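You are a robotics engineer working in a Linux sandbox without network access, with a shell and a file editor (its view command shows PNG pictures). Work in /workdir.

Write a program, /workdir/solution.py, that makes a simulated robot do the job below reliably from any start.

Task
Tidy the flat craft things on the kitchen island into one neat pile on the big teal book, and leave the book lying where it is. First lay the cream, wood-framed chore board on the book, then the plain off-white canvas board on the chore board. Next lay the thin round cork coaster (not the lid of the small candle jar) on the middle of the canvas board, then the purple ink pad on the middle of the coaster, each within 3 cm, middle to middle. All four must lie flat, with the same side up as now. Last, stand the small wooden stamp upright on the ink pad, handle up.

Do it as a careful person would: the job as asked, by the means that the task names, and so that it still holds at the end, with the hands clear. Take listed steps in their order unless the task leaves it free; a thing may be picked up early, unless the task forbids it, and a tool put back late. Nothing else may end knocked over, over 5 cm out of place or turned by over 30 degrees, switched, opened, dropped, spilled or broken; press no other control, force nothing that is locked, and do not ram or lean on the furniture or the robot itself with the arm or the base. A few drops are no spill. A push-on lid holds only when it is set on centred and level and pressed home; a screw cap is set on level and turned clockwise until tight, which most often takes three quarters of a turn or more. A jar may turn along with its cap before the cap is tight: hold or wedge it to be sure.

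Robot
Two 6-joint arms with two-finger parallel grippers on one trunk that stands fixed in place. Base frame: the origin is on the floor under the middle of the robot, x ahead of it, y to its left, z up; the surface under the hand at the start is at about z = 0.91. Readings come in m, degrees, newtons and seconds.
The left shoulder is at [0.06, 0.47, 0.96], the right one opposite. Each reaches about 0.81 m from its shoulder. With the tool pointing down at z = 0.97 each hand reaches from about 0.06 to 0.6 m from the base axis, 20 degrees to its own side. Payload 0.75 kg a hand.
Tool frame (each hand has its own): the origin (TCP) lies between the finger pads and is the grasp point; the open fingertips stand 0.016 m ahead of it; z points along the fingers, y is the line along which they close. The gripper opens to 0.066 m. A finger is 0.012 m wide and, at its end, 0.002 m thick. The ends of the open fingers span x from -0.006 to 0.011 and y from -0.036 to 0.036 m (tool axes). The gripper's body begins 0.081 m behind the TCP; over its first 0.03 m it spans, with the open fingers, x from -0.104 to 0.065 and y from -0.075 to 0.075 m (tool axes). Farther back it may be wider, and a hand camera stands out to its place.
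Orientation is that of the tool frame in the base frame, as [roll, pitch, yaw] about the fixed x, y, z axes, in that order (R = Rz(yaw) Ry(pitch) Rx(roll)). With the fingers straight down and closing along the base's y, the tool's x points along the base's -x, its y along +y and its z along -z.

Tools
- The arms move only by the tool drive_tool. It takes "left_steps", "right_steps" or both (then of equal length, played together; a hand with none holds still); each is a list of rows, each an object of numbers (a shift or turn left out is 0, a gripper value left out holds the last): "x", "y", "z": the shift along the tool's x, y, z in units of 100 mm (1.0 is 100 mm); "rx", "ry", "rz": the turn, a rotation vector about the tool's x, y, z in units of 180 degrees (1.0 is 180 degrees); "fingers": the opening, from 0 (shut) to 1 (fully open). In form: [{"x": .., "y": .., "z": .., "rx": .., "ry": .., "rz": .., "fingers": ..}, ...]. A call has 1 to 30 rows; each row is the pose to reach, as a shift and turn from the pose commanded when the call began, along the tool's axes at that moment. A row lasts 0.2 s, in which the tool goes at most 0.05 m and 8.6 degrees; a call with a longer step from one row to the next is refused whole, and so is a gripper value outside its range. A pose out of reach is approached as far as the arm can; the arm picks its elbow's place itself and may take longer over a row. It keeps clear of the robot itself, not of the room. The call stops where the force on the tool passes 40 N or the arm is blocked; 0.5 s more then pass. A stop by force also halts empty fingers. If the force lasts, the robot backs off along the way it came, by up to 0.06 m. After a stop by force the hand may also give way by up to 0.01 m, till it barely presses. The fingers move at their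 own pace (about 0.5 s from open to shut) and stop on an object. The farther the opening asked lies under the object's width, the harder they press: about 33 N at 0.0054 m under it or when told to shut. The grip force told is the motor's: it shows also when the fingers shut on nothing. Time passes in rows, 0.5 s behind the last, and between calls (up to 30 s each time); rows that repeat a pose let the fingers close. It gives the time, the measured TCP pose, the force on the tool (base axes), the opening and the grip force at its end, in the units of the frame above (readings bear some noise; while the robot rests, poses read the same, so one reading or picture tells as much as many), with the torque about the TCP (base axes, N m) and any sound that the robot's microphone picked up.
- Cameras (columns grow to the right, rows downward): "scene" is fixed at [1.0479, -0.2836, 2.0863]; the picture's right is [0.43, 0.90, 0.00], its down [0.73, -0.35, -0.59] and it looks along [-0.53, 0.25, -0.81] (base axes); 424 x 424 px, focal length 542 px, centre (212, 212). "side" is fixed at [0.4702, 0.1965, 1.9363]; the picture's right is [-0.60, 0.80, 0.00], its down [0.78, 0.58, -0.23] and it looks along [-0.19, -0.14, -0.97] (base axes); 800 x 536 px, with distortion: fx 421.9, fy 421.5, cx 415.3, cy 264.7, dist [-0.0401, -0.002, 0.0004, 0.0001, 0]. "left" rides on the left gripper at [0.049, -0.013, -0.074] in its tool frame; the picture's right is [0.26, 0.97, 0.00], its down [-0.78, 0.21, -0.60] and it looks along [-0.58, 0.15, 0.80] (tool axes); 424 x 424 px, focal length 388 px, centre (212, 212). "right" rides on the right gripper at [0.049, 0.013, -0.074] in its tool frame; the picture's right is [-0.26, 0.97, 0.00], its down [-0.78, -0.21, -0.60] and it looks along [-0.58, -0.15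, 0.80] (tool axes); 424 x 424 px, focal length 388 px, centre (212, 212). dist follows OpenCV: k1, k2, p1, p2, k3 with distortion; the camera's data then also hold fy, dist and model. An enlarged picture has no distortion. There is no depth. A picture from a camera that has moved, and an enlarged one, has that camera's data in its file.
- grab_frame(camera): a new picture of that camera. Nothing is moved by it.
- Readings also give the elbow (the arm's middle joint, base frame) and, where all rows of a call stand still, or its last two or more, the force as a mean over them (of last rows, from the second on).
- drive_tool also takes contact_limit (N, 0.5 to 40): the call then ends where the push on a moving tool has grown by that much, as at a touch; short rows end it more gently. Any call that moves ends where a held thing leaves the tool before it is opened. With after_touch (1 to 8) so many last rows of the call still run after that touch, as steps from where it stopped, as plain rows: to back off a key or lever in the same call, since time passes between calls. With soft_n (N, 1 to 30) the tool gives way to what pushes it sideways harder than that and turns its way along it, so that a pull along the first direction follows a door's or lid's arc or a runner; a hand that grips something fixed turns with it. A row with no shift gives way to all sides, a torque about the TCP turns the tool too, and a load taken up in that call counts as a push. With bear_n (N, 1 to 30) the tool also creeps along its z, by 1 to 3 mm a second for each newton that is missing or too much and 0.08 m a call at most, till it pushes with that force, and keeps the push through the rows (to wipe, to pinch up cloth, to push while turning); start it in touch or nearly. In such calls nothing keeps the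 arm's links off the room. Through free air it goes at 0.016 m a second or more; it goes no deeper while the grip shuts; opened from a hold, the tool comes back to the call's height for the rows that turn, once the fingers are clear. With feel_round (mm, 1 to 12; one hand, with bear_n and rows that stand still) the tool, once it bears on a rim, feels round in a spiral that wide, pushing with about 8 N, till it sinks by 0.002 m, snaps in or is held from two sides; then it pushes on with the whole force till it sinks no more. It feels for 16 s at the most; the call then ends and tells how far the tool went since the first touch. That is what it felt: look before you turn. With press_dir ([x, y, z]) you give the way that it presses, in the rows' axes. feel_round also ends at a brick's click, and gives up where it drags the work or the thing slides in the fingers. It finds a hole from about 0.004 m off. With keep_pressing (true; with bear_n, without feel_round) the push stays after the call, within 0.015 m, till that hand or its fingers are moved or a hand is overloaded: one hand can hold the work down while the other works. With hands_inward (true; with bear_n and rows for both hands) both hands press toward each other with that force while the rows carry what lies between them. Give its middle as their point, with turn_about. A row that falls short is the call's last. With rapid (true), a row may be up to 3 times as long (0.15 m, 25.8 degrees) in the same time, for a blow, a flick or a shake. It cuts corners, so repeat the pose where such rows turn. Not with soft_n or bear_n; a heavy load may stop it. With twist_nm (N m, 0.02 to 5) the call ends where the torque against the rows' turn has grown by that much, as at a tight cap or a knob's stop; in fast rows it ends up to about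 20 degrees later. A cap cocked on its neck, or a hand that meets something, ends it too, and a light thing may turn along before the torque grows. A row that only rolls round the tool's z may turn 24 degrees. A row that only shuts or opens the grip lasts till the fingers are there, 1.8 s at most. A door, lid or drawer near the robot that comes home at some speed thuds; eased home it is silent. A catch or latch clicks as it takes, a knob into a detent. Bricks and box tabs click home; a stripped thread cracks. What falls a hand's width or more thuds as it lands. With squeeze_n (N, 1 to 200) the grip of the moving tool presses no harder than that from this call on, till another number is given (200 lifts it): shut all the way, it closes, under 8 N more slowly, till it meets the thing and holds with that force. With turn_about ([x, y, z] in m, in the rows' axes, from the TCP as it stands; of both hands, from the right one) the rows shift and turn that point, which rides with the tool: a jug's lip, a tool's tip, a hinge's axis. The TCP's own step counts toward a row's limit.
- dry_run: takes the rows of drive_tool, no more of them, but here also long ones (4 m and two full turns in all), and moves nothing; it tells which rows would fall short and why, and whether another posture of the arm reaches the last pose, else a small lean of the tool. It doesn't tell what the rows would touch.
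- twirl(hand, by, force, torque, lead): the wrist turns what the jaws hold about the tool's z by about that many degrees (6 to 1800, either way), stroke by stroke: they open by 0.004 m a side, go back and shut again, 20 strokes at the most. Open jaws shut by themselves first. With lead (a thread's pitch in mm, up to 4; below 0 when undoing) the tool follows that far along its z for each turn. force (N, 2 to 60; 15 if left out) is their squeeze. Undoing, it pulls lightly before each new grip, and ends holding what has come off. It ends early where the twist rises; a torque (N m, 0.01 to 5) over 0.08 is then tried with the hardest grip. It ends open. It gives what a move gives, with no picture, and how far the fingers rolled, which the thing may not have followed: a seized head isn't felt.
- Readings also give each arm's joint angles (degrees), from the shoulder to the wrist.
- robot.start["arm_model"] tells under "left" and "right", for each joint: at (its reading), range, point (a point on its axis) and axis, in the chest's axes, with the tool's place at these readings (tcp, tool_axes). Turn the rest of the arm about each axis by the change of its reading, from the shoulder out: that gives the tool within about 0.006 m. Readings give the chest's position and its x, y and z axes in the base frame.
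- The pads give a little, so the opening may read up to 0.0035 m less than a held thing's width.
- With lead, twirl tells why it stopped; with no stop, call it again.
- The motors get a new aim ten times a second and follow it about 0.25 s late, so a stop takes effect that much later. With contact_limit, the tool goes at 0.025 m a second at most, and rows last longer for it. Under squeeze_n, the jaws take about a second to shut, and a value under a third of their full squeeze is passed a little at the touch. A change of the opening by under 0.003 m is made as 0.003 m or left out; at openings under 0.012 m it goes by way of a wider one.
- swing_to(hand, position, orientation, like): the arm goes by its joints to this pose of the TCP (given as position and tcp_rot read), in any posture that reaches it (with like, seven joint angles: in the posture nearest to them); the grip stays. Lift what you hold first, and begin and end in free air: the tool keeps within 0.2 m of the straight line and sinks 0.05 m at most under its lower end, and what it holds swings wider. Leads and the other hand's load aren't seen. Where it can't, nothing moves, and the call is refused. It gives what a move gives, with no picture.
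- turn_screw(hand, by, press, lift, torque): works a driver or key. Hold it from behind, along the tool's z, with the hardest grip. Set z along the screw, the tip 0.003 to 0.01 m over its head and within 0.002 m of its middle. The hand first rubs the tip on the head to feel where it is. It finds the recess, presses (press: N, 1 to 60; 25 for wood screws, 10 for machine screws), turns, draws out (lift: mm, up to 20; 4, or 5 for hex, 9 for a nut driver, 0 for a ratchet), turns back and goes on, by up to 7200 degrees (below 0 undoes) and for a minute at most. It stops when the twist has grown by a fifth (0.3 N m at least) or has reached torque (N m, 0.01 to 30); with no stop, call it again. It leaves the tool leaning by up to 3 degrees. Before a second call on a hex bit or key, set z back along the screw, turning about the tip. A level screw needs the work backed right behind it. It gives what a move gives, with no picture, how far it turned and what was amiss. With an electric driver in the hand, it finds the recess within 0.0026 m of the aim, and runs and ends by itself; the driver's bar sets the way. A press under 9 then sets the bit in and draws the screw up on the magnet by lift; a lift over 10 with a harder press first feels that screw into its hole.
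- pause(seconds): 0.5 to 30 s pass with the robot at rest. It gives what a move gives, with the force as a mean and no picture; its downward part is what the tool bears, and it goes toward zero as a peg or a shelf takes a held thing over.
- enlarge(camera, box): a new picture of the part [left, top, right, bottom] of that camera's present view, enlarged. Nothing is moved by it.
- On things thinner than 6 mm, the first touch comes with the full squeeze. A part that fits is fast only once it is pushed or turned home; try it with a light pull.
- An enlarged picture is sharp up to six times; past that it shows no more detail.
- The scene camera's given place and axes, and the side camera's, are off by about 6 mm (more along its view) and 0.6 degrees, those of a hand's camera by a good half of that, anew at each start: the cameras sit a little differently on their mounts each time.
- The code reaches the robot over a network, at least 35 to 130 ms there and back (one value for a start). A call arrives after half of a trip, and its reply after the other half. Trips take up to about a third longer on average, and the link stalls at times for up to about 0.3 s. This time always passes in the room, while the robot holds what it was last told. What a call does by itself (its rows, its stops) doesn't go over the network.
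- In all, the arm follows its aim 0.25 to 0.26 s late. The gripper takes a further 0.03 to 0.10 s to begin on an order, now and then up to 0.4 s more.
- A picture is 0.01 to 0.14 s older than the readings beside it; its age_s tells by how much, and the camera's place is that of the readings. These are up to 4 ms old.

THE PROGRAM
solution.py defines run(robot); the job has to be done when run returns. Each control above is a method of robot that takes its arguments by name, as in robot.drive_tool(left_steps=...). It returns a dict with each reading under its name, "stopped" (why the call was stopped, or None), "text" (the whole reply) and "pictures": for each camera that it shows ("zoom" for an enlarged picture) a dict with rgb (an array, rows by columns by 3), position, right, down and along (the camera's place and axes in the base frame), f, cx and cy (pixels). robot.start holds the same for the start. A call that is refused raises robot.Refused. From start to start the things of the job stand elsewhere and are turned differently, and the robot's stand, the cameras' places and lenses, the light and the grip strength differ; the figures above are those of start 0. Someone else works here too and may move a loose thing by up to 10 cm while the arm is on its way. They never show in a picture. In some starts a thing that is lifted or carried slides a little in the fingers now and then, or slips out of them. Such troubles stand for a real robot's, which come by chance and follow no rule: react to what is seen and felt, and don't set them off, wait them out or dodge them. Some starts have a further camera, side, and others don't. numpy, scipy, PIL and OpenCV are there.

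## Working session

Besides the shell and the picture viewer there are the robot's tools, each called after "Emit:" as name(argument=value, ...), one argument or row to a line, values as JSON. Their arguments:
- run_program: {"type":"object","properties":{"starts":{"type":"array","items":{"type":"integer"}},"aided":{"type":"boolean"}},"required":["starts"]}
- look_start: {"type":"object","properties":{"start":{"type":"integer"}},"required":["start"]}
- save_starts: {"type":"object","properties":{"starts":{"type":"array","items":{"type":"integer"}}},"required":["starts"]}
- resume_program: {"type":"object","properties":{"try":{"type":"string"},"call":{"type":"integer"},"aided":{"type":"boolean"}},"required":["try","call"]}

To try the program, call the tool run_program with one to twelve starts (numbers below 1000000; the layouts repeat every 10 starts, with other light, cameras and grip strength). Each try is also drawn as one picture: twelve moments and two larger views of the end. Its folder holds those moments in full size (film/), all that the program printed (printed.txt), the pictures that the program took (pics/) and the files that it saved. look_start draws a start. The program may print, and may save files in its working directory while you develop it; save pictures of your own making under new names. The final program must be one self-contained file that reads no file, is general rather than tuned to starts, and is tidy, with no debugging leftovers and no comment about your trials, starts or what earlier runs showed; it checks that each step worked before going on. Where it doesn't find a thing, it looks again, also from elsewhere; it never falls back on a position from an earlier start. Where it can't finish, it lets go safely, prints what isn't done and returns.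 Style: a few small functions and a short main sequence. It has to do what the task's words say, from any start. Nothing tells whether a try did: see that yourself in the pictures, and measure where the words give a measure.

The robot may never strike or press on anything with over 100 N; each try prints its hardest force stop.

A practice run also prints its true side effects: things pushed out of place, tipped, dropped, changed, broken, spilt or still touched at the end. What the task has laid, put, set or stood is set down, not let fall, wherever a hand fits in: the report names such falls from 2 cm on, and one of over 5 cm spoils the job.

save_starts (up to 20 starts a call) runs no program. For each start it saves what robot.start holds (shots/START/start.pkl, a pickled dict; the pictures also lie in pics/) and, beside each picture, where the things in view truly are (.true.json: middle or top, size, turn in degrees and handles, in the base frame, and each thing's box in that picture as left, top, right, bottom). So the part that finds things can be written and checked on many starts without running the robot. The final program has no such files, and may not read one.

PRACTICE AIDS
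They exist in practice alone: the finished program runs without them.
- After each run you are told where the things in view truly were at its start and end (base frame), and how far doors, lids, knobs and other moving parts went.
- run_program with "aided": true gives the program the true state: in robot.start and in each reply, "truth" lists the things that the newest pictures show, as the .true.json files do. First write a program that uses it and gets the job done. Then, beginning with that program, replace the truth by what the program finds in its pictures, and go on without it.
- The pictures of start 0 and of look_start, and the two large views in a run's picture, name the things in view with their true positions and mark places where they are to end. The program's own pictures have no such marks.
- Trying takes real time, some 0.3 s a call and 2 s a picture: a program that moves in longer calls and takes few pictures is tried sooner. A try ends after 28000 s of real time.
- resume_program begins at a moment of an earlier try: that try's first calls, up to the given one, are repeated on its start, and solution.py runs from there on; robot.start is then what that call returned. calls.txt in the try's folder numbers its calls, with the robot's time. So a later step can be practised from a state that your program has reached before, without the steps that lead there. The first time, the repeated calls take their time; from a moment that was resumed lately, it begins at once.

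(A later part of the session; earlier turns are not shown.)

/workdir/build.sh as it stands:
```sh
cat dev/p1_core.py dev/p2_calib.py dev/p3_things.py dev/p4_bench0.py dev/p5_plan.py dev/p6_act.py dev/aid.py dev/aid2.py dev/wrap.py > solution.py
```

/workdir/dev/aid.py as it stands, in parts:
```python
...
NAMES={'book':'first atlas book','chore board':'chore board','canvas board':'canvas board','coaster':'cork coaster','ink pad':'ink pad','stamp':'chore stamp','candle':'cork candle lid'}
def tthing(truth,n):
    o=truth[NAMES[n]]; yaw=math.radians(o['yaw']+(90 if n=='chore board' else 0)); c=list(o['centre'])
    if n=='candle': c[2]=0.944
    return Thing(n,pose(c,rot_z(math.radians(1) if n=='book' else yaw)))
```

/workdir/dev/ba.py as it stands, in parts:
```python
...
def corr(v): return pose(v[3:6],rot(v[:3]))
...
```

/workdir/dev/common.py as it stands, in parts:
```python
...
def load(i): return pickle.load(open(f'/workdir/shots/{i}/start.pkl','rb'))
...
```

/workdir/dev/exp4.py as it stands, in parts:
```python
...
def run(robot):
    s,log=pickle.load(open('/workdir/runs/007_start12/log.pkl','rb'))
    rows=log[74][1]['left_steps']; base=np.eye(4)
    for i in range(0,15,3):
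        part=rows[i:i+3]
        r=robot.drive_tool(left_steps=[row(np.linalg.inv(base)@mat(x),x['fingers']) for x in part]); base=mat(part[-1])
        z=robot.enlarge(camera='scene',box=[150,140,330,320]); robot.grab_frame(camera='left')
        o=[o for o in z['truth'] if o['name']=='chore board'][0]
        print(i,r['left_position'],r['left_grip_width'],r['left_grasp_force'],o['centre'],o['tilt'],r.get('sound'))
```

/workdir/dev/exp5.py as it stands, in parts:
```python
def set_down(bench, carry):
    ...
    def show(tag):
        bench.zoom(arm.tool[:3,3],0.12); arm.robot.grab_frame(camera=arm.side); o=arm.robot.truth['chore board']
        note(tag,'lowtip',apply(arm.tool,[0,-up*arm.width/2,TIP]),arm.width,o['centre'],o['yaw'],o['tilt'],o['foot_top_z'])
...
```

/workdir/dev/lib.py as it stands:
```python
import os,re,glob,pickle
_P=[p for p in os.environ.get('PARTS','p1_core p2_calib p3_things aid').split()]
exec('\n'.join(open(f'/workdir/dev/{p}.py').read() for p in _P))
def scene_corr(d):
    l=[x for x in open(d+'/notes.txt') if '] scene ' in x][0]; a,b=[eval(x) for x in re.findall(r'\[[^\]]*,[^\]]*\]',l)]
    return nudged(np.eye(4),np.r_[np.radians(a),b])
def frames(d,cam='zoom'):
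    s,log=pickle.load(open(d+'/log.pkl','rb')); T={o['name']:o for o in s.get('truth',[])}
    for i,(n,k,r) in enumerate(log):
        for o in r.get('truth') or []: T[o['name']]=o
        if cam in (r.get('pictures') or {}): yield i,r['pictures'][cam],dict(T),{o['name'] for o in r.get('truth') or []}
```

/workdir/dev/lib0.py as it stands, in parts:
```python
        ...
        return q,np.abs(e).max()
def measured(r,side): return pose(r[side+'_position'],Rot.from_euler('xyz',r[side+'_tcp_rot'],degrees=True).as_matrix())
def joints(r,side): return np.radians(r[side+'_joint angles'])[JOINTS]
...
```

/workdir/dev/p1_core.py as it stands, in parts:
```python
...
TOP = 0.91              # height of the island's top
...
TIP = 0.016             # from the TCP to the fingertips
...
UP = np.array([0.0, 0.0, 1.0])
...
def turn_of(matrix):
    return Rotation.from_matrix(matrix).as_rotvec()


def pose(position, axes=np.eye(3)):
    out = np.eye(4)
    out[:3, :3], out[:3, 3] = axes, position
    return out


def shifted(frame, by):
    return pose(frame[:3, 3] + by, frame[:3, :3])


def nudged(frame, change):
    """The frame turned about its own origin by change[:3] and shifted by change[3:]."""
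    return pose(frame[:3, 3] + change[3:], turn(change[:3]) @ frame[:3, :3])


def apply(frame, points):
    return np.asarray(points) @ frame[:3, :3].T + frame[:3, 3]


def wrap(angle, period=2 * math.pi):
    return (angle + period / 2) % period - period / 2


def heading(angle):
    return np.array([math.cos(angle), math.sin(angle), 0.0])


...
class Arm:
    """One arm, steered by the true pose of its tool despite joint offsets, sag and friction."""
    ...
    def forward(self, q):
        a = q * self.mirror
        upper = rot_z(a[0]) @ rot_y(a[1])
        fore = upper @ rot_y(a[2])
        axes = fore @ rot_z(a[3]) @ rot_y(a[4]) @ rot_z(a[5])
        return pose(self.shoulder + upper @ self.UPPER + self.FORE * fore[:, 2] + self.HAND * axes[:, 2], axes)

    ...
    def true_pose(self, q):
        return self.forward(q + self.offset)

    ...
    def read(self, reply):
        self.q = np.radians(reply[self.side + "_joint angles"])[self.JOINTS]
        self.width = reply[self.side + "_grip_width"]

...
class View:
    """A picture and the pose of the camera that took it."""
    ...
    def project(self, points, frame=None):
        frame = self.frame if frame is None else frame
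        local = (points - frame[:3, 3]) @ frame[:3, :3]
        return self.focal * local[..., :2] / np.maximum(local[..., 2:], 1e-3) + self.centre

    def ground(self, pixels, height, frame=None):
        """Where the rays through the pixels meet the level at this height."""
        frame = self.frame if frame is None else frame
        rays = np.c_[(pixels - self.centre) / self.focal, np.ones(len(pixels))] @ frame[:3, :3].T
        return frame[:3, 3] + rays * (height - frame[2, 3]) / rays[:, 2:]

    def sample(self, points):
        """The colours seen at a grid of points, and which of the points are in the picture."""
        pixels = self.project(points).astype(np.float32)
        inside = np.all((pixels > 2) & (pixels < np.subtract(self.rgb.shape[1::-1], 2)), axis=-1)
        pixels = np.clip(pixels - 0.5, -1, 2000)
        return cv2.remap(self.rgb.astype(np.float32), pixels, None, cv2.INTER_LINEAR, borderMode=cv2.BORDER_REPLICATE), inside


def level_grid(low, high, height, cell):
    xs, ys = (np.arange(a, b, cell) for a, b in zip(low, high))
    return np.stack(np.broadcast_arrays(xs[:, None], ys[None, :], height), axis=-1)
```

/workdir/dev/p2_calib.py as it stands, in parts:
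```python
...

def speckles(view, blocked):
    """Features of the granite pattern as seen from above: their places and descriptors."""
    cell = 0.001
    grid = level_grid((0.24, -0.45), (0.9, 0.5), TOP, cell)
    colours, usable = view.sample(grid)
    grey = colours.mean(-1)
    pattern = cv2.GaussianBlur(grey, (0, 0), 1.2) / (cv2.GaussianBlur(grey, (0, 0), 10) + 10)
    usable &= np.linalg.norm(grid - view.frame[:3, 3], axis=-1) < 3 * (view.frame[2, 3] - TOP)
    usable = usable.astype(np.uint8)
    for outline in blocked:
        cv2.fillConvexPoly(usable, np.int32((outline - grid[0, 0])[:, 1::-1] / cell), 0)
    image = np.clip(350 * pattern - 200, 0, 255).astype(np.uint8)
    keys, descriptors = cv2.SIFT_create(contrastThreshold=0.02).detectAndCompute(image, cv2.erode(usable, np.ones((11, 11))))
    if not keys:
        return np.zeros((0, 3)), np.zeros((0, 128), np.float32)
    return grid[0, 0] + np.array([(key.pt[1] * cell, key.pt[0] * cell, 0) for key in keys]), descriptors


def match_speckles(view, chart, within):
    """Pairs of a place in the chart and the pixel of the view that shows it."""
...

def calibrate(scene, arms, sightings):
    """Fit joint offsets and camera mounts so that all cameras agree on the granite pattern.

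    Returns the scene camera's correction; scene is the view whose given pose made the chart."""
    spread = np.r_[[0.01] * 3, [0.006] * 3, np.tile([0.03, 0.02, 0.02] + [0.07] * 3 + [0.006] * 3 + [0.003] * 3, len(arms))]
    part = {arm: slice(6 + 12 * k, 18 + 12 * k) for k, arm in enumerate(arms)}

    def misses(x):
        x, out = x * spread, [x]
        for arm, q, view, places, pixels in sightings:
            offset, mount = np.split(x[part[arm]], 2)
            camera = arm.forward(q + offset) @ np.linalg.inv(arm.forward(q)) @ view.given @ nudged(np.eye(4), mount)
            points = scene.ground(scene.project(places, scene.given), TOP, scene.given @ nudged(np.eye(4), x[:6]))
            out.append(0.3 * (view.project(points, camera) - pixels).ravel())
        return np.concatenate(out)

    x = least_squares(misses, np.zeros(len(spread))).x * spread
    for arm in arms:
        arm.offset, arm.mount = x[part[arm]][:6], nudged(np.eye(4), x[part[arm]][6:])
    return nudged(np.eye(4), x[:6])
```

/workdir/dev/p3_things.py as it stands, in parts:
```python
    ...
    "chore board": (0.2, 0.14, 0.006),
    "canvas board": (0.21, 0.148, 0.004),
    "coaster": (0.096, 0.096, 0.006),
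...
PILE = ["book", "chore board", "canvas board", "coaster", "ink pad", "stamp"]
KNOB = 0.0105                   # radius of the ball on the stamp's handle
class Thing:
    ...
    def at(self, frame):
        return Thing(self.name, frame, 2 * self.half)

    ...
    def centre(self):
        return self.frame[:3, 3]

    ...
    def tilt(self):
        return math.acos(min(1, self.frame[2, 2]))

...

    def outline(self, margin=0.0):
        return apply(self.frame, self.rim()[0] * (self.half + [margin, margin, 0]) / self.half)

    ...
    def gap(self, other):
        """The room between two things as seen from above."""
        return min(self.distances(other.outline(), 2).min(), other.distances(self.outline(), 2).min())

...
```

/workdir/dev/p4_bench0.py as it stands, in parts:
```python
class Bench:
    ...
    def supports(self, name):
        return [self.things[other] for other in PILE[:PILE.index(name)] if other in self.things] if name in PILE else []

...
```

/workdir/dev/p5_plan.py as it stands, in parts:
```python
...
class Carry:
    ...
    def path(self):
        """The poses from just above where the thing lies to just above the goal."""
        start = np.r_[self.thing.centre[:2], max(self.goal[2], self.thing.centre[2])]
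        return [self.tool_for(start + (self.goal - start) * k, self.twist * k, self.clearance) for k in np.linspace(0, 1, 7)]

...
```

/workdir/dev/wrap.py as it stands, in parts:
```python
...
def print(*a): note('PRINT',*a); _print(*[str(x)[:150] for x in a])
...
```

View /tmp/s.png

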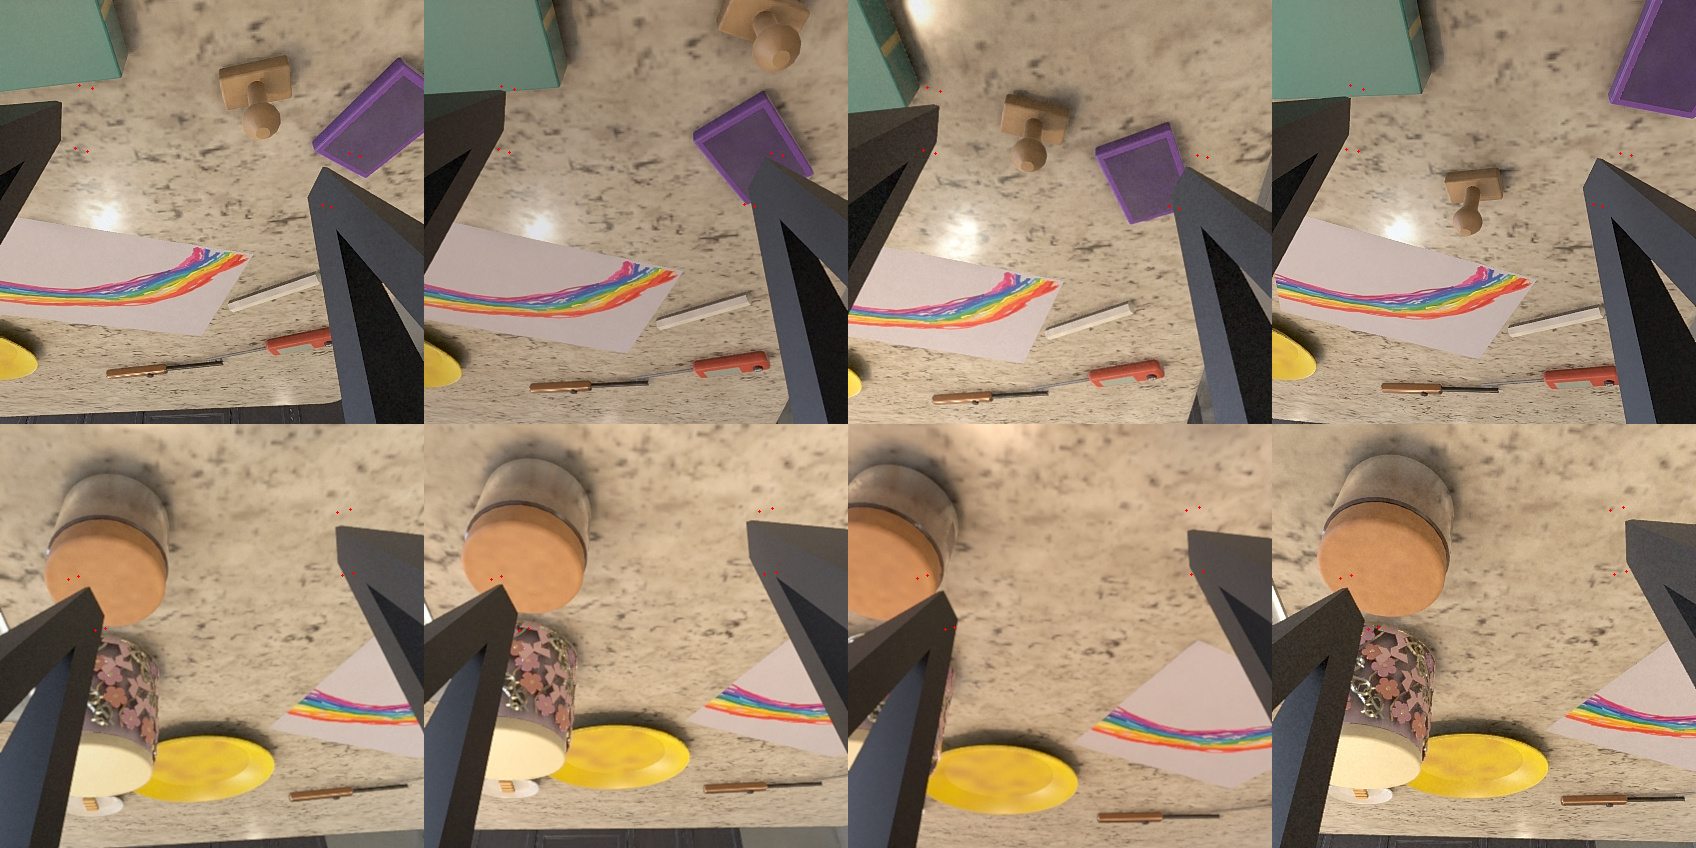

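```bash
cd /workdir; cat > dev/mkcache.py <<'E'
# strips the logs down to what the calibration tests need
exec(open('/workdir/dev/lib.py').read())
import sys
for d in sys.argv[1:]:
    s,log=pickle.load(open(d+'/log.pkl','rb')); out={'start':{k:v for k,v in s.items() if k!='pictures'},'hand':[],'zoom':[]}; last=s
    T={o['name']:o for o in s.get('truth',[])}
    for i,(n,k,r) in enumerate(log):
        for o in r.get('truth') or []: T[o['name']]=o
        if 'time_s' in r and 'left_position' in r: last=r
        for cam,p in (r.get('pictures') or {}).items():
            if n=='grab_frame' and cam in('left','right'): out['hand'].append((i,cam,p,{a:b for a,b in last.items() if a not in('pictures','truth')},dict(T)))
            if cam=='zoom' and len(out['zoom'])<3: out['zoom'].append((p,dict(T)))
    pickle.dump(out,open('/tmp/cache_'+os.path.basename(d)+'.pkl','wb'))
E
python3 dev/mkcache.py runs/00[67]_*; cat > /tmp/a.py <<'E'
exec(open('/workdir/dev/lib.py').read())
np.set_printoptions(precision=1,suppress=True,linewidth=200)
def fingertips(views):
    lit=np.max([cv2.GaussianBlur(v.rgb[...,0]/np.percentile(v.rgb[...,0],80),(0,0),1) for v in views],axis=0)
    return lit
ims=[];P={}
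for f in sorted(glob.glob('/tmp/cache_*')):
    c=pickle.load(open(f,'rb'))
    for side in('left','right'):
        H=[h for h in c['hand'] if h[1]==side][:4]; V=[View(h[2]) for h in H]; r=H[0][3]
        lit=fingertips(V); m=cv2.morphologyEx((lit<0.68).astype(np.uint8),cv2.MORPH_OPEN,np.ones((3,3)))
        n,lab,st,_=cv2.connectedComponentsWithStats(m); big=1+np.argsort(-st[1:,4])[:2]; big=sorted(big,key=lambda b:st[b,0])
        T=pose(r[side+'_position'],Rotation.from_euler('xyz',r[side+'_tcp_rot'],degrees=True).as_matrix())
        im=np.repeat(np.uint8(np.clip(lit*200,0,255))[...,None],3,-1); out=[]
        for b,sg in zip(big,(-1,1)):
            pts=np.argwhere(lab==b)[:,::-1]+.5
            d=np.diff(V[0].project(apply(T,[(0,sg*.033,.016),(0.004,sg*.031,.018)])),axis=0)[0]
            u=pts[np.argmax(pts@d)]; cv2.circle(im,tuple(np.int32(u)),3,(0,0,255),1)
            q=V[0].ground(u[None],TIP,np.linalg.inv(T)@V[0].frame)[0]; out.append(q[:2]*1000)
        P.setdefault(side,[]).append(np.concatenate(out)); ims.append(cv2.resize(im[40:300],None,fx=.6,fy=.6))
        print(f[-11:-4],side,np.concatenate(out),r[side+'_grip_width'])
for s in P: print(s,np.mean(P[s],0),np.std(P[s],0))
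cv2.imwrite('/tmp/s.png',np.vstack([np.hstack(ims[i:i+6]) for i in range(0,24,6)]))
E
python3 /tmp/a.py
```

```text
_start1 left [  7.2 -33.4   6.9  31.7] 0.066
_start1 right [  5.7 -31.1   6.1  33.1] 0.066
_start3 left [ 10.1 -29.1   9.6  37.5] 0.0661
_start3 right [  9.8 -33.6  10.2  31.4] 0.0661
_start6 left [  6.7 -35.7   6.   35.4] 0.0659
_start6 right [  4.1 -39.3   4.3  29.3] 0.0659
_start9 left [  8.1 -34.8   7.2  33.3] 0.066
_start9 right [  8.7 -34.1   8.8  33.6] 0.066
start10 left [  8.5 -33.    7.9  32. ] 0.066
start10 right [  6.3 -31.6   6.5  34.5] 0.066
start11 left [  7.9 -34.4   8.   34.6] 0.066
start11 right [  7.3 -36.3   7.3  37. ] 0.066
start12 left [  8.4 -34.9   7.6  31. ] 0.066
start12 right [ 10.6 -29.8  10.3  31.6] 0.066
start14 left [  9.8 -35.3  11.7  37.4] 0.066
start14 right [  8.9 -34.1   9.3  30.2] 0.066
start15 left [  7.9 -36.    8.   27.6] 0.0661
start15 right [  7.8 -35.7   7.5  36.4] 0.0661
start16 left [  6.2 -34.9   5.7  32.5] 0.0659
start16 right [  7.6 -34.1   7.8  32.1] 0.0659
start17 left [  9.  -34.7   9.   33.5] 0.0659
start17 right [  7.2 -37.6   7.7  30.7] 0.0659
start18 left [  5.7 -40.    5.8  28.3] 0.0659
start18 right [  7.4 -31.6   7.5  32.5] 0.0659
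left [  8.  -34.7   7.8  32.9] [1.3 2.4 1.7 3. ]
right [  7.6 -34.1   7.8  32.7] [1.7 2.7 1.6 2.2]
```

View /tmp/s.png

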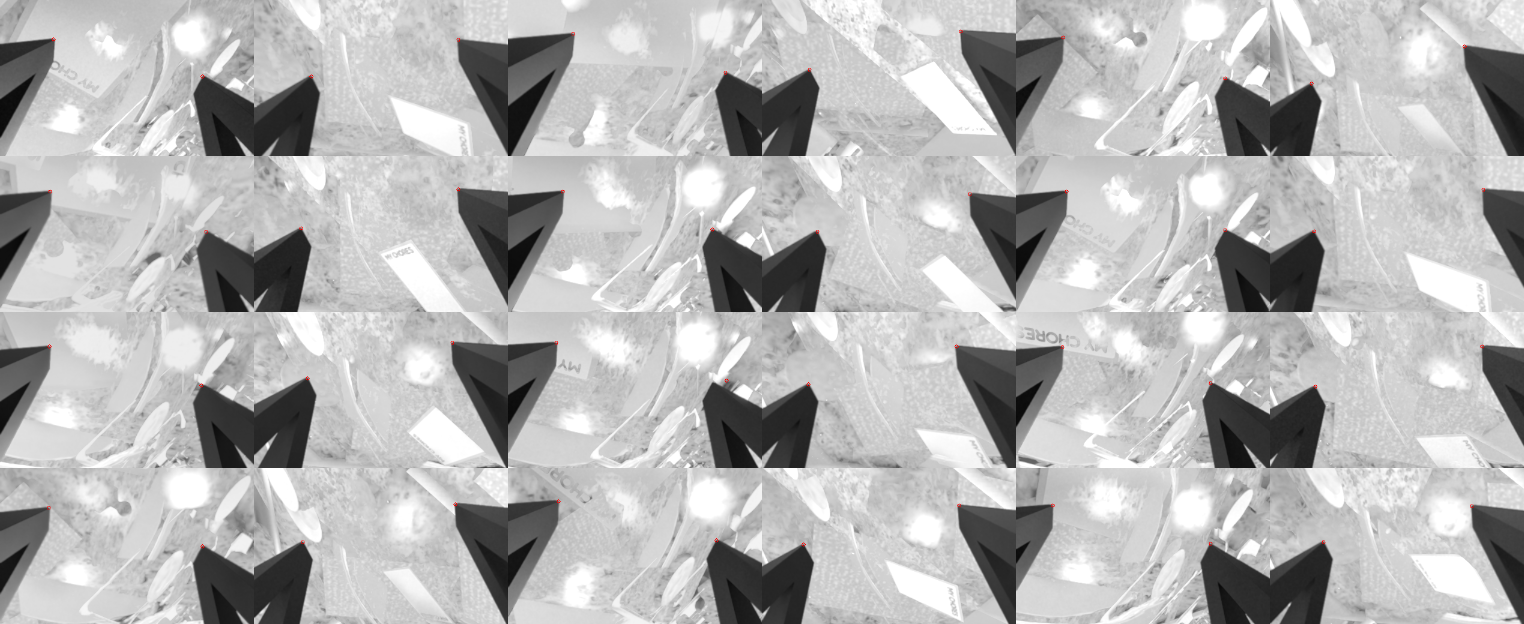

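```bash
cd /workdir; python3 - <<'E'
s=open('dev/p2_calib.py').read()
s=s[:s.index('def calibrate')]+'''def fingertips(views):
    """The pixels of the two TIP_CORNERS, from pictures of one hand camera with different backgrounds."""
    lit = np.max([cv2.GaussianBlur(view.rgb[..., 0] / np.percentile(view.rgb[..., 0], 80), (0, 0), 1) for view in views], axis=0)
    dark = cv2.morphologyEx(np.uint8(lit < 0.58), cv2.MORPH_OPEN, np.ones((3, 3)))
    _, labels, stats, _ = cv2.connectedComponentsWithStats(dark)
    fingers = sorted(1 + np.argsort(-stats[1:, cv2.CC_STAT_AREA])[:2], key=lambda label: stats[label, cv2.CC_STAT_LEFT])
    pixels = [np.argwhere(labels == label)[:, ::-1] + 0.5 for label in fingers]
    return np.array([p[np.argmax(p @ (inward, -2))] for p, inward in zip(pixels, (1, -1))])


def calibrate(scene, arms, sightings):
    """Fit joint offsets and camera mounts so that all cameras agree on the granite and the fingertips.

    Returns the scene camera's correction; scene is the view whose given pose made the chart."""
    camera_spread = np.array([0.006, 0.006, 0.006, 0.004, 0.004, 0.007])
    spread = np.r_[camera_spread, np.tile(np.r_[0.03, 0.02, 0.02, 0.07, 0.07, 0.07, 0.6 * camera_spread], len(arms))]
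    part = {arm: slice(6 + 12 * k, 18 + 12 * k) for k, arm in enumerate(arms)}
    tips = {arm: fingertips([view for other, _, view, _ in sightings if other is arm]) for arm in arms}

    def misses(x):
        x, out = x * spread, [x]
        for arm, q, view, matches in sightings:
            offset, mount = np.split(x[part[arm]], 2)
            tool = arm.forward(q + offset)
            camera = tool @ np.linalg.inv(arm.forward(q)) @ view.given @ nudged(np.eye(4), mount)
            if len(tips[arm]) == 2:
                out.append(0.3 * (view.project(apply(tool, TIP_CORNERS), camera) - tips[arm]).ravel())
            if matches:
                places, pixels = matches
                points = scene.ground(scene.project(places, scene.given), TOP, scene.given @ nudged(np.eye(4), x[:6]))
                out.append(WS * (view.project(points, camera) - pixels).ravel())
        return np.concatenate(out)

    x = least_squares(misses, np.zeros(len(spread))).x * spread
    for arm in arms:
        arm.offset, arm.mount = x[part[arm]][:6], nudged(np.eye(4), x[part[arm]][6:])
    return nudged(np.eye(4), x[:6])
'''
s=s.replace('def speckles','TIP_CORNERS = np.array([(0.0078, -0.0336, TIP), (0.0078, 0.0336, TIP)])\nWS=0.3\n\n\ndef speckles',1)
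open('dev/p2_calib.py','w').write(s)
E
cat > dev/mkmatch.py <<'E'
exec(open('/workdir/dev/lib.py').read())
for f in sorted(glob.glob('/tmp/cache_*')):
    o=f.replace('cache','match')
    if os.path.exists(o): continue
    c=pickle.load(open(f,'rb')); Z=[View(z[0]) for z in c['zoom']]; T=c['zoom'][2][1]
    C=np.array([[0.45,0.22,0.91],[0.45,-0.2,0.91],[0.7,0.15,0.91]])
    F=[speckles(z,[tthing(T,n).outline(0.015) for n in NAMES if NAMES[n] in T]) for z in Z]
    own=[np.argmin([np.linalg.norm(x[0]-P,axis=1) for P in C],axis=0)==k for k,x in enumerate(F)]
    chart=tuple(np.concatenate([x[i][m] for x,m in zip(F,own)]) for i in(0,1))
    pickle.dump([match_speckles(View(h[2]),chart,0.09) for h in c['hand']],open(o,'wb'))
E
time python3 dev/mkmatch.py; cat > dev/t_cal.py <<'E'
exec(open('/workdir/dev/lib.py').read())
import sys,types
np.set_printoptions(precision=1,suppress=True,linewidth=200)
exec(sys.argv[1] if len(sys.argv)>1 else '')
ALL=[];HELD=[]
for f in sorted(glob.glob('/tmp/cache_*')):
    c=pickle.load(open(f,'rb')); M=pickle.load(open(f.replace('cache','match'),'rb'))
    rb=types.SimpleNamespace(start=c['start']); A={s:Arm(rb,s) for s in('left','right')}; S=[]
    for h,m in zip(c['hand'],M):
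        a=A[h[1]]; a.read(h[3]); S.append((a,a.q,View(h[2]),m))
    scene=View(c['zoom'][0][0]); corr=calibrate(scene,list(A.values()),S[:8]); out=[]
    for k,(a,q,v,m) in enumerate(S):
        if m is None or len(m[0])<40: continue
        pts=scene.ground(scene.project(m[0],scene.given),TOP,scene.given@corr); tool=a.true_pose(q)
        rel=np.linalg.inv(a.forward(q))@v.given@a.mount
        r=least_squares(lambda x:np.r_[(v.project(pts,nudged(tool,x)@rel)-m[1]).ravel()*.5,x[:3]/.01,x[3:]/.01],np.zeros(6),x_scale=.01)
        out.append((k,a.side[0],r.x[3:]*1000,np.degrees(r.x[:3])))
        if k>=8: ALL.append(np.r_[r.x[3:]*1000,np.degrees(r.x[:3])])
    print(f[-11:-4],[sum(m is not None for m in M[i:i+4]) for i in(0,4)],corr[:3,3]*1000,np.degrees(turn_of(corr[:3,:3])),'cal',np.abs([o[2] for o in out if o[0]<8]).max(0),'later',np.mean([o[2] for o in out if o[0]>=8],0),np.abs([o[2] for o in out if o[0]>=8]).max(0),len(out))
print(np.mean(ALL,0),np.std(ALL,0))
E
time python3 dev/t_cal.py
```

```text
real	1m18.663s
user	1m27.364s
sys	0m5.988s
numpy/_core/fromnumeric.py:3860: RuntimeWarning: Mean of empty slice.
  return _methods._mean(a, axis=axis, dtype=dtype,
numpy/_core/_methods.py:144: RuntimeWarning: invalid value encountered in scalar divide
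  ret = ret.dtype.type(ret / rcount)
Traceback (most recent call last):
  File "/workdir/dev/t_cal.py", line 19, in <module>
    print(f[-11:-4],[sum(m is not None for m in M[i:i+4]) for i in(0,4)],corr[:3,3]*1000,np.degrees(turn_of(corr[:3,:3])),'cal',np.abs([o[2] for o in out if o[0]<8]).max(0),'later',np.mean([o[2] for o in out if o[0]>=8],0),np.abs([o[2] for o in out if o[0]>=8]).max(0),len(out))
                                                                                                                                                                                                                               ~~~~~~~~~~~~~~~~~~~~~~~~~~~~~~~~~~~~~~~~~~^^^
ValueError: zero-size array to reduction operation maximum which has no identity

real	0m0.785s
user	0m1.090s
sys	0m0.104s
```

```bash
cd /workdir; sed -i 's/np.mean(\[o\[2\] for o in out if o\[0\]>=8\],0),np.abs(\[o\[2\] for o in out if o\[0\]>=8\]).max(0)/np.mean([o[2] for o in out if o[0]>=8] or [[0,0,0]],0),np.abs([o[2] for o in out if o[0]>=8] or [[0,0,0]]).max(0)/' dev/t_cal.py; time python3 dev/t_cal.py;  python3 dev/t_cal.py "WS=0.15" | tail -1; python3 dev/t_cal.py "WS=0.6" | tail -1;  python3 dev/t_cal.py "fingertips=lambda v:[]" | tail -1
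```

```text
_start1 [4, 4] [-0.8 -4.  -4.5] [ 0.7 -0.2  0.4] cal [1.2 0.4 0.4] later [0. 0. 0.] [0 0 0] 8
_start3 [4, 4] [3.4 3.9 8.8] [-0.4  0.4 -0.1] cal [0.8 3.3 0.8] later [0. 0. 0.] [0 0 0] 8
_start6 [4, 4] [ 5.6 -1.4 -2.8] [-0.5  0.2  0.4] cal [1.1 0.6 0.8] later [0. 0. 0.] [0 0 0] 8
_start9 [4, 4] [-8.9  2.5 -6.1] [0.1 0.1 0.5] cal [1.1 1.2 1.8] later [0. 0. 0.] [0 0 0] 8
start10 [4, 4] [ 2.6 -2.4  3.8] [-0.5 -0.5  0.2] cal [0.5 0.8 1.5] later [-0.4  0.2 -0. ] [0.7 0.8 0. ] 12
start11 [4, 4] [ 0.2 -3.3 -5.2] [-0.1 -0.   0.1] cal [1.4 0.6 0.7] later [ 0.5 -0.5  0. ] [1.3 0.7 0.6] 13
start12 [4, 4] [  3.    2.  -12.1] [-0.2 -0.  -0.4] cal [0.6 0.7 0.9] later [0. 0. 0.] [0 0 0] 8
start14 [4, 4] [10.5 -2.1  3.7] [ 0.1  0.2 -0. ] cal [0.4 1.6 1.7] later [0. 0. 0.] [0 0 0] 8
start15 [4, 4] [0.1 1.6 4.3] [ 0.4 -0.1 -0. ] cal [1.1 0.7 0.9] later [0.5 0.3 0.9] [1.1 0.6 1.5] 11
start16 [4, 4] [0.6 0.  3.5] [-0.2  0.5 -0.1] cal [0.6 0.5 0.9] later [0.4 0.2 0.2] [0.8 0.5 0.8] 12
start17 [4, 4] [ 1.9 -1.1  0.2] [-0.2  0.3  0.3] cal [1.2 1.2 1.2] later [0.1 0.1 0.6] [0.4 1.1 1.3] 13
start18 [4, 4] [ 7.8 -2.6 -1.7] [-0.4  0.5 -0.3] cal [1.3 0.9 1.6] later [0.2 1.1 1.3] [0.4 1.2 1.6] 12
[ 0.2  0.2  0.5 -0.  -0.   0. ] [0.5 0.7 0.7 0.1 0.1 0.1]
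[ 0.1  0.1  0.6 -0.  -0.  -0. ] [0.5 0.6 0.8 0.1 0.1 0.1]
[ 0.3  0.2  0.3  0.  -0.   0. ] [0.5 0.8 0.6 0.1 0.1 0.1]
[ 0.3  0.5  0.4 -0.1 -0.  -0.1] [0.5 0.7 0.7 0.1 0.1 0.1]
real	0m3.575s
user	0m6.548s
sys	0m0.107s
```

```bash
cd /workdir; cat > /tmp/a.py <<'E'
exec(open('/workdir/dev/lib.py').read())
import sys,types
np.set_printoptions(precision=1,suppress=True,linewidth=200)
exec(sys.argv[1] if len(sys.argv)>1 else '')
for f in sorted(glob.glob('/tmp/cache_007*')):
    c=pickle.load(open(f,'rb')); M=pickle.load(open(f.replace('cache','match'),'rb'))
    rb=types.SimpleNamespace(start=c['start']); A={s:Arm(rb,s) for s in('left','right')}; S=[]
    for h,m in zip(c['hand'],M):
        a=A[h[1]]; a.read(h[3]); S.append((a,a.q,View(h[2]),m))
    scene=View(c['zoom'][0][0]); corr=calibrate(scene,list(A.values()),S[:8]); out={}
    for h,(a,q,v,m) in list(zip(c['hand'],S))[8:]:
        w=h[3][a.side+'_grip_width']
        if h[3][a.side+'_grasp_force']<20 or w<.001: continue
        n='ink pad' if w>.05 else 'stamp' if w>.015 else None
        if n is None:
            n=min(('chore board','canvas board','coaster'),key=lambda n:np.linalg.norm(tthing(h[4],n).centre-a.true_pose(q)[:3,3])-5*tthing(h[4],n).centre[2])
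        out.setdefault(n[:6],[]).append(apply(np.linalg.inv(a.true_pose(q)),tthing(h[4],n).centre)[1]*1000)
    print(f[-7:-4],*[f'{k} {np.array(v[:3])}' for k,v in out.items()])
E
python3 /tmp/a.py; python3 /tmp/a.py "fingertips=lambda v:[]"
```

```text
t10 chore  [1.2 0.5 0.3] canvas [-1.3 -1.2 -1. ] coaste [-1.5 -2.3 -2.1] ink pa [-5.4 -2.1 -3.1] stamp [-1.3 -0.1  0.6]
t11 chore  [1.9 1.6 2.2] canvas [-0.5  0.6  0.7] coaste [-2.  -1.1 -1.5] ink pa [0.6 1.7 2.4] stamp [3.5 4.4 4.5]
t12 chore  [ 0.8  0.4 -0.6]
t14 chore  [ 0.1 -1.6  1.8] canvas [-1.6 -1.3 -0.6]
t15 chore  [ 2.5 -1.1 -0.8] canvas [-1.  -0.2 -0.4] coaste [ 0.1 -0.7 -0.2] ink pa [-0.2  1.2  1.1] stamp [1.2 0.1 0.5]
t16 chore  [1.1 0.2 0.4] canvas [-0.8  0.3  0.4] coaste [0.4 1.4 2. ] ink pa [-0.3  0.2 -0.2] stamp [1.6 1.7 0.9]
t17 chore  [2.3 2.6 0.3] canvas [-1.5 -1.3  0.3] coaste [-1.1 -1.5 -0.8] ink pa [4.  4.8 5.4] stamp [1.4 0.5 0.2]
t18 chore  [-2.6 -2.4 -0.1] canvas [-0.7 -2.2 -1.7] coaste [-0.2  0.4  0.4]
t10 chore  [1.2 0.5 0.3] canvas [-1.  -0.9 -0.7] coaste [-1.4 -2.  -1.8] ink pa [-5.4 -2.1 -3.1] stamp [-1.3 -0.1  0.6]
t11 chore  [2.3 1.9 2.5] canvas [-0.4  0.7  0.9] coaste [-1.9 -1.  -1.4] ink pa [1.4 2.4 3.1] stamp [3.8 5.  5.1]
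t12 chore  [ 0.8  0.2 -0.8]
t14 chore  [ 0.2 -1.5  1.9] canvas [-1.4 -1.2 -0.5]
t15 chore  [ 2.6 -1.  -0.8] canvas [-0.8  0.1 -0.1] coaste [ 0.3 -0.5  0.1] ink pa [-0.1  1.3  1.3] stamp [1.4 0.3 0.7]
t16 chore  [1.3 0.6 0.8] canvas [-0.5  0.6  0.7] coaste [0.7 1.6 2.2] ink pa [-0.   0.5  0. ] stamp [1.7 1.9 1.1]
t17 chore  [2.3 2.6 0.3] canvas [-1.6 -1.5  0.1] coaste [-1.3 -2.1 -1.4] ink pa [3.8 4.5 5.1] stamp [1.3 0.7 0.4]
t18 chore  [-2.4 -2.2  0.1] canvas [-0.6 -2.  -1.5] coaste [0.  0.6 0.7]
```

```bash
cd /workdir; cat > /tmp/a.py <<'E'
exec(open('/workdir/dev/lib.py').read())
import sys,types
np.set_printoptions(precision=1,suppress=True,linewidth=200)
ft=fingertips
for f in sorted(glob.glob('/tmp/cache_*')):
    c=pickle.load(open(f,'rb')); M=pickle.load(open(f.replace('cache','match'),'rb')); out=[]
    for fingertips in (ft,lambda v:[]):
        rb=types.SimpleNamespace(start=c['start']); A={s:Arm(rb,s) for s in('left','right')}; S=[]
        for h,m in zip(c['hand'],M):
            a=A[h[1]]; a.read(h[3]); S.append((a,a.q,View(h[2]),m))
        scene=View(c['zoom'][0][0]); corr=calibrate(scene,list(A.values()),S[:8])
        out.append([a.mount[:3,3]*1000 for a in A.values()]+[np.degrees(A['left'].offset)])
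    print(f[-7:-4],out[0][0],out[1][0],'|',out[0][1],out[1][1],out[0][2])
E
python3 /tmp/a.py; grep -n "at grasp\|ready" runs/007_start18/notes.txt | tail -8 | cut -c1-200; head -2 runs/007_start18/notes.txt
```

```text
rt1 [ 0.7 -0.1 -2.3] [ 0.5 -0.8 -1.7] | [-2.1 -0.4 -5.4] [-1.5 -0.4 -5.7] [-0.2 -0.  -0.   0.9  1.  -1.9]
rt3 [-4.   0.8  0.1] [-4.1  0.3 -0.7] | [ 0.7  2.2 -0.7] [ 0.7  0.5 -1.1] [-0.2 -0.4  0.5  0.4  0.1 -7.2]
rt6 [ 1.  -1.8  5.2] [ 0.5 -1.7  4.7] | [ 3.5 -4.4 -0.2] [ 3.5 -4.1 -0.3] [ 0.3  0.1  0.3 -0.5  0.3 -2. ]
rt9 [ 1.1 -0.6  1.9] [ 0.5 -0.9  1.5] | [0.4 0.8 2.4] [ 0.5 -0.   2.8] [ 0.3 -0.1  0.2  1.5 -1.4  2.7]
t10 [ 0.8  0.7 -2.6] [ 0.   0.  -2.5] | [-1.7 -1.  -0.9] [-2.1 -1.5 -0.5] [-0.8  0.1 -0.2  0.8  2.7  0.6]
t11 [ 0.4 -0.9  3.5] [-0.3 -0.6  3.9] | [-0.7 -2.   8.3] [-0.5 -1.6  7.6] [-0.1 -0.1  0.1  0.9  0.9 -2.1]
t12 [ 1.7  0.8 -0.3] [1.4 0.4 0.3] | [ 0.2  3.9 -6.8] [ 0.3  3.6 -6.6] [ 0.6  0.1 -0.  -1.2 -0.3  1.3]
t14 [1.7 1.5 1.5] [0.8 1.3 1.4] | [ 2.1  0.4 -3.7] [ 1.9  0.7 -4. ] [-0.6  0.1 -0.1  0.1  0.6 -0.9]
t15 [ 3.5  1.5 -4.2] [ 3.6  1.9 -4.2] | [ 0.  -1.6  7.8] [-0.3 -1.8  7.9] [-1.7 -0.5  1.   4.4 -0.6 -0.8]
t16 [ 2.5 -1.4 -0.5] [ 1.3 -1.3 -1. ] | [ 1.  -0.3 -0.6] [ 0.5 -0.4 -0.2] [ 0.3 -0.2  0.6 -0.6  0.2 -1.9]
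t17 [0.9 0.6 3.3] [-0.3  1.3  2.7] | [ 2.2 -1.1  0.9] [ 3.5 -0.9  0.4] [ 0.3 -0.3  0.7 -0.7  0.5 -2.6]
t18 [ 6.2 -0.5  1.6] [ 4.8 -0.5  1.6] | [-0.7 -0.2 -2.8] [-0.9 -0.9 -2.4] [ 1.   0.1  0.3 -3.7 -1.5 -0.9]
77:[223]    ready    tip [0.6104, 0.3348, 0.9535] miss [-0.0002, -0.0007, -0.0008] F [2.6, -1.4, 5.3] w 0.0656 [0.619, 0.329, 0.916] -38.0 0 [0.91, 0.922]
78:[231]    at grasp tip [0.6214, 0.3276, 0.9232] miss [0.0022, -0.0013, 0.0064] F [-4.9, -0.7, 11.2] w 0.0656 [0.624, 0.328, 0.916] -39.0 0 [0.91, 0.922]
83:[242]    ready    tip [0.6225, 0.3399, 0.9536] miss [-0.0001, -0.0016, -0.0007] F [13.2, -3.3, -0.1] w 0.0659 [0.631, 0.335, 0.916] -38.0 0 [0.91, 0.922]
84:[249]    at grasp tip [0.6335, 0.3335, 0.9229] miss [0.0023, -0.0015, 0.0061] F [-0.1, -1.3, 9.6] w 0.0659 [0.635, 0.333, 0.916] -38.0 0 [0.91, 0.922]
89:[260]    ready    tip [0.6462, 0.3642, 0.9523] miss [-0.0006, -0.0016, -0.002] F [4.9, 0.3, 5.2] w 0.0659 [0.655, 0.359, 0.916] -39.0 0 [0.91, 0.922]
90:[268]    at grasp tip [0.6571, 0.3588, 0.9226] miss [0.0019, -0.0002, 0.0059] F [7.0, 0.9, 10.9] w 0.0659 [0.659, 0.357, 0.916] -40.0 0 [0.91, 0.922]
95:[279]    ready    tip [0.6792, 0.3957, 0.953] miss [0.0006, 0.0004, -0.0011] F [6.7, -0.6, 4.4] w 0.0656 [0.688, 0.387, 0.916] -41.0 0 [0.91, 0.922]
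96:[287]    at grasp tip [0.6894, 0.3863, 0.9226] miss [0.0012, -0.0006, 0.005] F [-9.2, -2.0, 5.6] w 0.0659 [0.69, 0.387, 0.92] -42.0 8 [0.907, 0.933]
[32] left [1.04, 0.07, 0.3, -3.73, -1.53, -0.79] [0.0048, -0.0002, 0.0014] [0.223, 0.1968, 0.0862]
[32] right [-0.36, 0.12, -0.69, 1.6, -1.21, 0.9] [-0.0003, -0.0012, -0.0025] [-0.2808, -0.2218, -0.1522]
```

```bash
cd /workdir; python3 - <<'E'
s=open('dev/p2_calib.py').read()
s=s.replace('TIP_CORNERS = np.array([(0.0078, -0.0336, TIP), (0.0078, 0.0336, TIP)])\nWS=0.3\n\n\n','')
s=s[:s.index('def fingertips')]+'''def calibrate(scene, arms, sightings):
    """Fit joint offsets and camera mounts so that all cameras agree on the granite pattern.

    Returns the scene camera's correction; scene is the view whose given pose made the chart."""
    camera_spread = np.array([0.006, 0.006, 0.006, 0.004, 0.004, 0.007])
    spread = np.r_[camera_spread, np.tile(np.r_[0.03, 0.02, 0.02, 0.07, 0.07, 0.07, 0.7 * camera_spread], len(arms))]
    part = {arm: slice(6 + 12 * k, 18 + 12 * k) for k, arm in enumerate(arms)}

    def misses(x):
        x, out = x * spread, [x]
        for arm, q, view, places, pixels in sightings:
            offset, mount = np.split(x[part[arm]], 2)
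            camera = arm.forward(q + offset) @ np.linalg.inv(arm.forward(q)) @ view.given @ nudged(np.eye(4), mount)
            points = scene.ground(scene.project(places, scene.given), TOP, scene.given @ nudged(np.eye(4), x[:6]))
            out.append(0.3 * (view.project(points, camera) - pixels).ravel())
        return np.concatenate(out)

    x = least_squares(misses, np.zeros(len(spread))).x * spread
    for arm in arms:
        arm.offset, arm.mount = x[part[arm]][:6], nudged(np.eye(4), x[part[arm]][6:])
    return nudged(np.eye(4), x[:6])
'''
open('dev/p2_calib.py','w').write(s)
s=open('dev/p1_core.py').read()
a=s.index('    def sample(self, points):'); b=s.index('def level_grid')
s=s[:a]+'''    def sample(self, image, points):
        """What an image of this view shows at a grid of points; 0 outside the picture."""
        pixels = np.clip(self.project(points) - 0.5, -9, 2000).astype(np.float32)
        return cv2.remap(image.astype(np.float32), pixels, None, cv2.INTER_LINEAR)

    def tints(self):
        """For each pixel, how much more red than blue and how much more purple than green it is."""
        red, green, blue = np.log(cv2.GaussianBlur(self.rgb.astype(np.float32), (0, 0), 0.8) + 3).transpose(2, 0, 1)
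        return np.dstack([red - blue, red + blue - 2 * green])


'''+s[b:]
open('dev/p1_core.py','w').write(s)
s=open('dev/p2_calib.py').read()
s=s.replace('''    colours, usable = view.sample(grid)
    grey = colours.mean(-1)
''','''    grey = view.sample(view.rgb.mean(-1), grid)
''').replace('''    usable &= np.linalg.norm(grid - view.frame[:3, 3], axis=-1) < 3 * (view.frame[2, 3] - TOP)
    usable = usable.astype(np.uint8)
''','''    usable = np.uint8((grey > 0) & (np.linalg.norm(grid - view.frame[:3, 3], axis=-1) < 3 * (view.frame[2, 3] - TOP)))
''').replace('np.ones((11, 11))','np.ones((17, 17))')
open('dev/p2_calib.py','w').write(s)
s=open('dev/p3_things.py').read()
s=s.replace('''    def outline(self, margin=0.0):''','''    def parts(self):
        """Points round each of the convex parts that the thing is made of."""
        rim = self.rim()[0]
        if self.name != "stamp":
            return [apply(self.frame, np.r_[rim, rim * (1, 1, -1)])]
        ring = np.array([heading(a) for a in np.linspace(0, 2 * math.pi, 16)])
        foot, ball = -self.half[2] * UP, (self.half[2] - KNOB) * UP
        block = np.concatenate([rim * (1, 1, 0) + foot + z * UP for z in (0, 0.014)])
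        neck = np.concatenate([0.0055 * ring + end for end in (foot, ball)])
        knob = np.concatenate([ball + KNOB * (math.cos(a) * ring + math.sin(a) * UP) for a in np.linspace(-1.5, 1.5, 9)])
        return [apply(self.frame, part) for part in (block, neck, knob)]

    def outline(self, margin=0.0):''')
open('dev/p3_things.py','w').write(s)
E
cat > dev/p4_see.py <<'E'

# ---------------------------------------------------------------- finding things

def ramp(values, low, high):
    return np.clip((values - low) / (high - low), 0, 1)


def granite_tint(views):
    """The most common tint on the island in these views of one camera."""
    grid = level_grid((0.33, -0.35), (0.8, 0.35), TOP, 0.005)
    tints = np.concatenate([view.sample(view.tints(), grid).reshape(-1, 2) for view in views])
    return np.median(tints[tints[:, 0] != 0], axis=0)


def likeness(view, name):
    """For each pixel, 1 if it has the colour of the thing's rim, -1 if not, 0 if it shows the robot or the floor."""
    warm, purple = (view.tints() - view.granite).transpose(2, 0, 1)
    light = cv2.GaussianBlur(view.rgb.max(-1).astype(np.float32), (0, 0), 0.8)
    known = np.maximum(ramp(light / np.percentile(light, 90), 0.35, 0.5), ramp(np.abs(purple), 0.25, 0.35))
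    if name == "book":
        like = ramp(-purple, 0.2, 0.4)
    elif name == "ink pad":
        like = ramp(purple, 0.2, 0.45)
    elif name == "canvas board":
        like = ramp(-warm, 0.02, 0.1) * ramp(warm, -0.45, -0.3)
    else:
        like = ramp(warm, 0.08, 0.26)
    return known * (2 * like - 1)


def shadow(view, thing, grid):
    """Which cells of a level grid the thing covers as the camera sees it."""
    mask, cell = np.zeros(grid.shape[:2], np.uint8), grid[1, 0, 0] - grid[0, 0, 0]
    for part in thing.parts():
        cells = (view.ground(view.project(part), grid[0, 0, 2]) - grid[0, 0])[:, 1::-1] / cell
        cv2.fillConvexPoly(mask, cv2.convexHull(np.int32(np.clip(16 * cells, -1e5, 1e5))), 1, shift=4)
    return mask.astype(np.float32)


def match(view, image, guess, reach, turns, cell):
    """The best fit of the thing's outline to the image, within reach of the guess and over these turns."""
    middle, blur = guess.centre[:2], 0.002 + cell
    radius = np.linalg.norm(guess.half) * (2 if guess.name == "stamp" else 1) + 3 * blur
    steps = math.ceil(reach / cell)
    grid = level_grid(middle - radius - steps * cell, middle + radius + steps * cell, guess.centre[2], cell)
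    seen, best = view.sample(image, grid), (-1, guess)
    for angle in turns:
        turned = guess.at(nudged(guess.frame, np.r_[angle * UP, 0, 0, 0]))
        mask = shadow(view, turned, grid[steps:-steps, steps:-steps])
        stencil = mask - cv2.GaussianBlur(mask, (0, 0), blur / cell)
        _, score, _, (column, row) = cv2.minMaxLoc(cv2.matchTemplate(seen, stencil / np.abs(stencil).sum(), cv2.TM_CCORR))
        if score > best[0]:
            best = score, turned.at(shifted(turned.frame, [(row - steps) * cell, (column - steps) * cell, 0]))
    return best


def locate(view, guess, reach, supports=None):
    """The thing as the view shows it, and how well it fits; without supports it keeps the guess's height and tilt."""
    image, thing = likeness(view, guess.name), guess
    for reach, span, step, cell in ((reach, 90, 6, 0.003), (0.03, 12, 3, 0.002), (0.006, 3, 1, 0.001)):
        score, thing = match(view, image, thing, reach, [0] if thing.round else np.radians(np.arange(-span, span + 1, step)), cell)
        if supports is not None:
            thing = rested(view, thing, supports)
    return score, thing


def rested(view, thing, supports):
    """The thing slid along the line of sight to where it rests on the island or on the supports."""
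    pixel = view.project(thing.centre[None])
    heights = {TOP, *(support.top for support in supports)}
    for height in sorted(heights, reverse=True):
        lying = thing.lying(view.ground(pixel, height + thing.half[2])[0], supports)
        if lying.centre[2] - thing.half[2] > height - 0.001:
            break
    return thing.lying(view.ground(pixel, lying.centre[2])[0], supports)
E
cat > dev/t_see.py <<'E'
import os; os.environ['PARTS']='p1_core p2_calib p3_things p4_see aid'
exec(open('/workdir/dev/lib.py').read())
import sys,time
np.set_printoptions(precision=1,suppress=True,linewidth=200)
rng=np.random.default_rng(0); OUT=[]
for d in sys.argv[2:]:
    C=scene_corr(d); F=list(frames(d)); G=granite_tint([View(f[1],C) for f in F[:3]])
    for i,p,T,vis in F[::int(sys.argv[1])]:
        v=View(p,C); v.granite=G
        th={n:tthing(T,n) for n in NAMES if NAMES[n] in T}
        for n,t in th.items():
            if NAMES[n] not in vis: continue
            u=v.project(t.outline())
            if u.min()<0 or u.max()>424: continue
            o=T[NAMES[n]]; sup=[th[k] for k in PILE[:PILE.index(n)]] if n in PILE else []
            if n!='candle' and (o['tilt']>1 or abs(t.lying(t.centre,sup).centre[2]-t.centre[2])>.002): continue
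            cov=[k for k in PILE[PILE.index(n)+1:] if th[k].gap(t)<0] if n in PILE else []
            if n=='chore board' and cov: continue
            g=t.lying(t.centre+np.r_[rng.uniform(-.06,.06,2),0],[],rng.uniform(0,3))
            s,f=locate(v,g,0.11,sup)
            OUT.append((d,i,n,s,(f.centre-t.centre)*1000,0 if t.round else math.degrees(wrap(f.yaw-t.yaw,math.pi)),len(cov),t.centre[2]-t.half[2]>TOP+.01,f.frame))
pickle.dump(OUT,open('/tmp/see.pkl','wb'))
for n in NAMES:
  for up in (False,True):
    O=[o for o in OUT if o[2]==n and o[7]==up]
    if not O: continue
    E=np.array([np.r_[o[4],o[5]] for o in O]); bad=np.linalg.norm(E[:,:3],axis=1)>10
    print(n.ljust(13),int(up),len(O),'bad',bad.sum(),'score',np.percentile([o[3]*100 for o in O],[0,10,50]),'mean',E[~bad].mean(0),'sd',E[~bad].std(0),[(o[0][-2:],o[1],round(o[3],2)) for o,b in zip(O,bad) if b][:6])
E
time python3 dev/t_see.py 2 runs/00[67]_*
```

```text
chore board   0 54 bad 0 score [27.1 30.4 45.4] mean [-2.   0.4  0.  -0. ] sd [2.7 3.3 0.  0.6] []
chore board   1 54 bad 0 score [33.9 36.8 44.4] mean [-1.7 -0.2  0.   0. ] sd [3.3 2.8 0.  0.7] []
canvas board  0 35 bad 0 score [21.4 30.3 51.4] mean [-3.1 -0.6  0.   0. ] sd [4.4 2.9 0.  0.6] []
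canvas board  1 63 bad 2 score [29.9 35.8 63. ] mean [-1.9  0.6  0.   0.1] sd [2.8 2.4 0.  0.5] [('14', 174, 0.34), ('14', 235, 0.3)]
coaster       0 47 bad 0 score [28.7 49.2 56.5] mean [-2.9 -0.1  0.   0. ] sd [3.2 3.  0.  0. ] []
coaster       1 59 bad 0 score [34.9 40.3 53.5] mean [-2.9  0.9  0.   0. ] sd [2.8 2.7 0.  0. ] []
ink pad       0 45 bad 0 score [45.3 56.  64.9] mean [-1.2  0.7  0.  -0.1] sd [3.4 3.8 0.  0.8] []
ink pad       1 33 bad 0 score [51.3 55.  61.3] mean [-3.1  0.4  0.  -0.2] sd [1.8 2.2 0.  0.9] []
stamp         0 69 bad 1 score [30.5 35.3 55.7] mean [-2.3 -0.9  0.  -0.5] sd [2.5 4.2 0.  5.7] [('t6', 97, 0.33)]
stamp         1 11 bad 1 score [ 7.8 29.3 47.3] mean [-2.9 -0.1 -0.1  6.3] sd [1.5 1.7 0.3 4.4] [('t3', 303, 0.08)]
candle        0 2 bad 1 score [19.3 20.4 24.5] mean [-5.   2.5  0.   0. ] sd [0. 0. 0. 0.] [('t9', 178, 0.19)]
real	0m32.097s
user	0m31.150s
sys	0m0.721s
```

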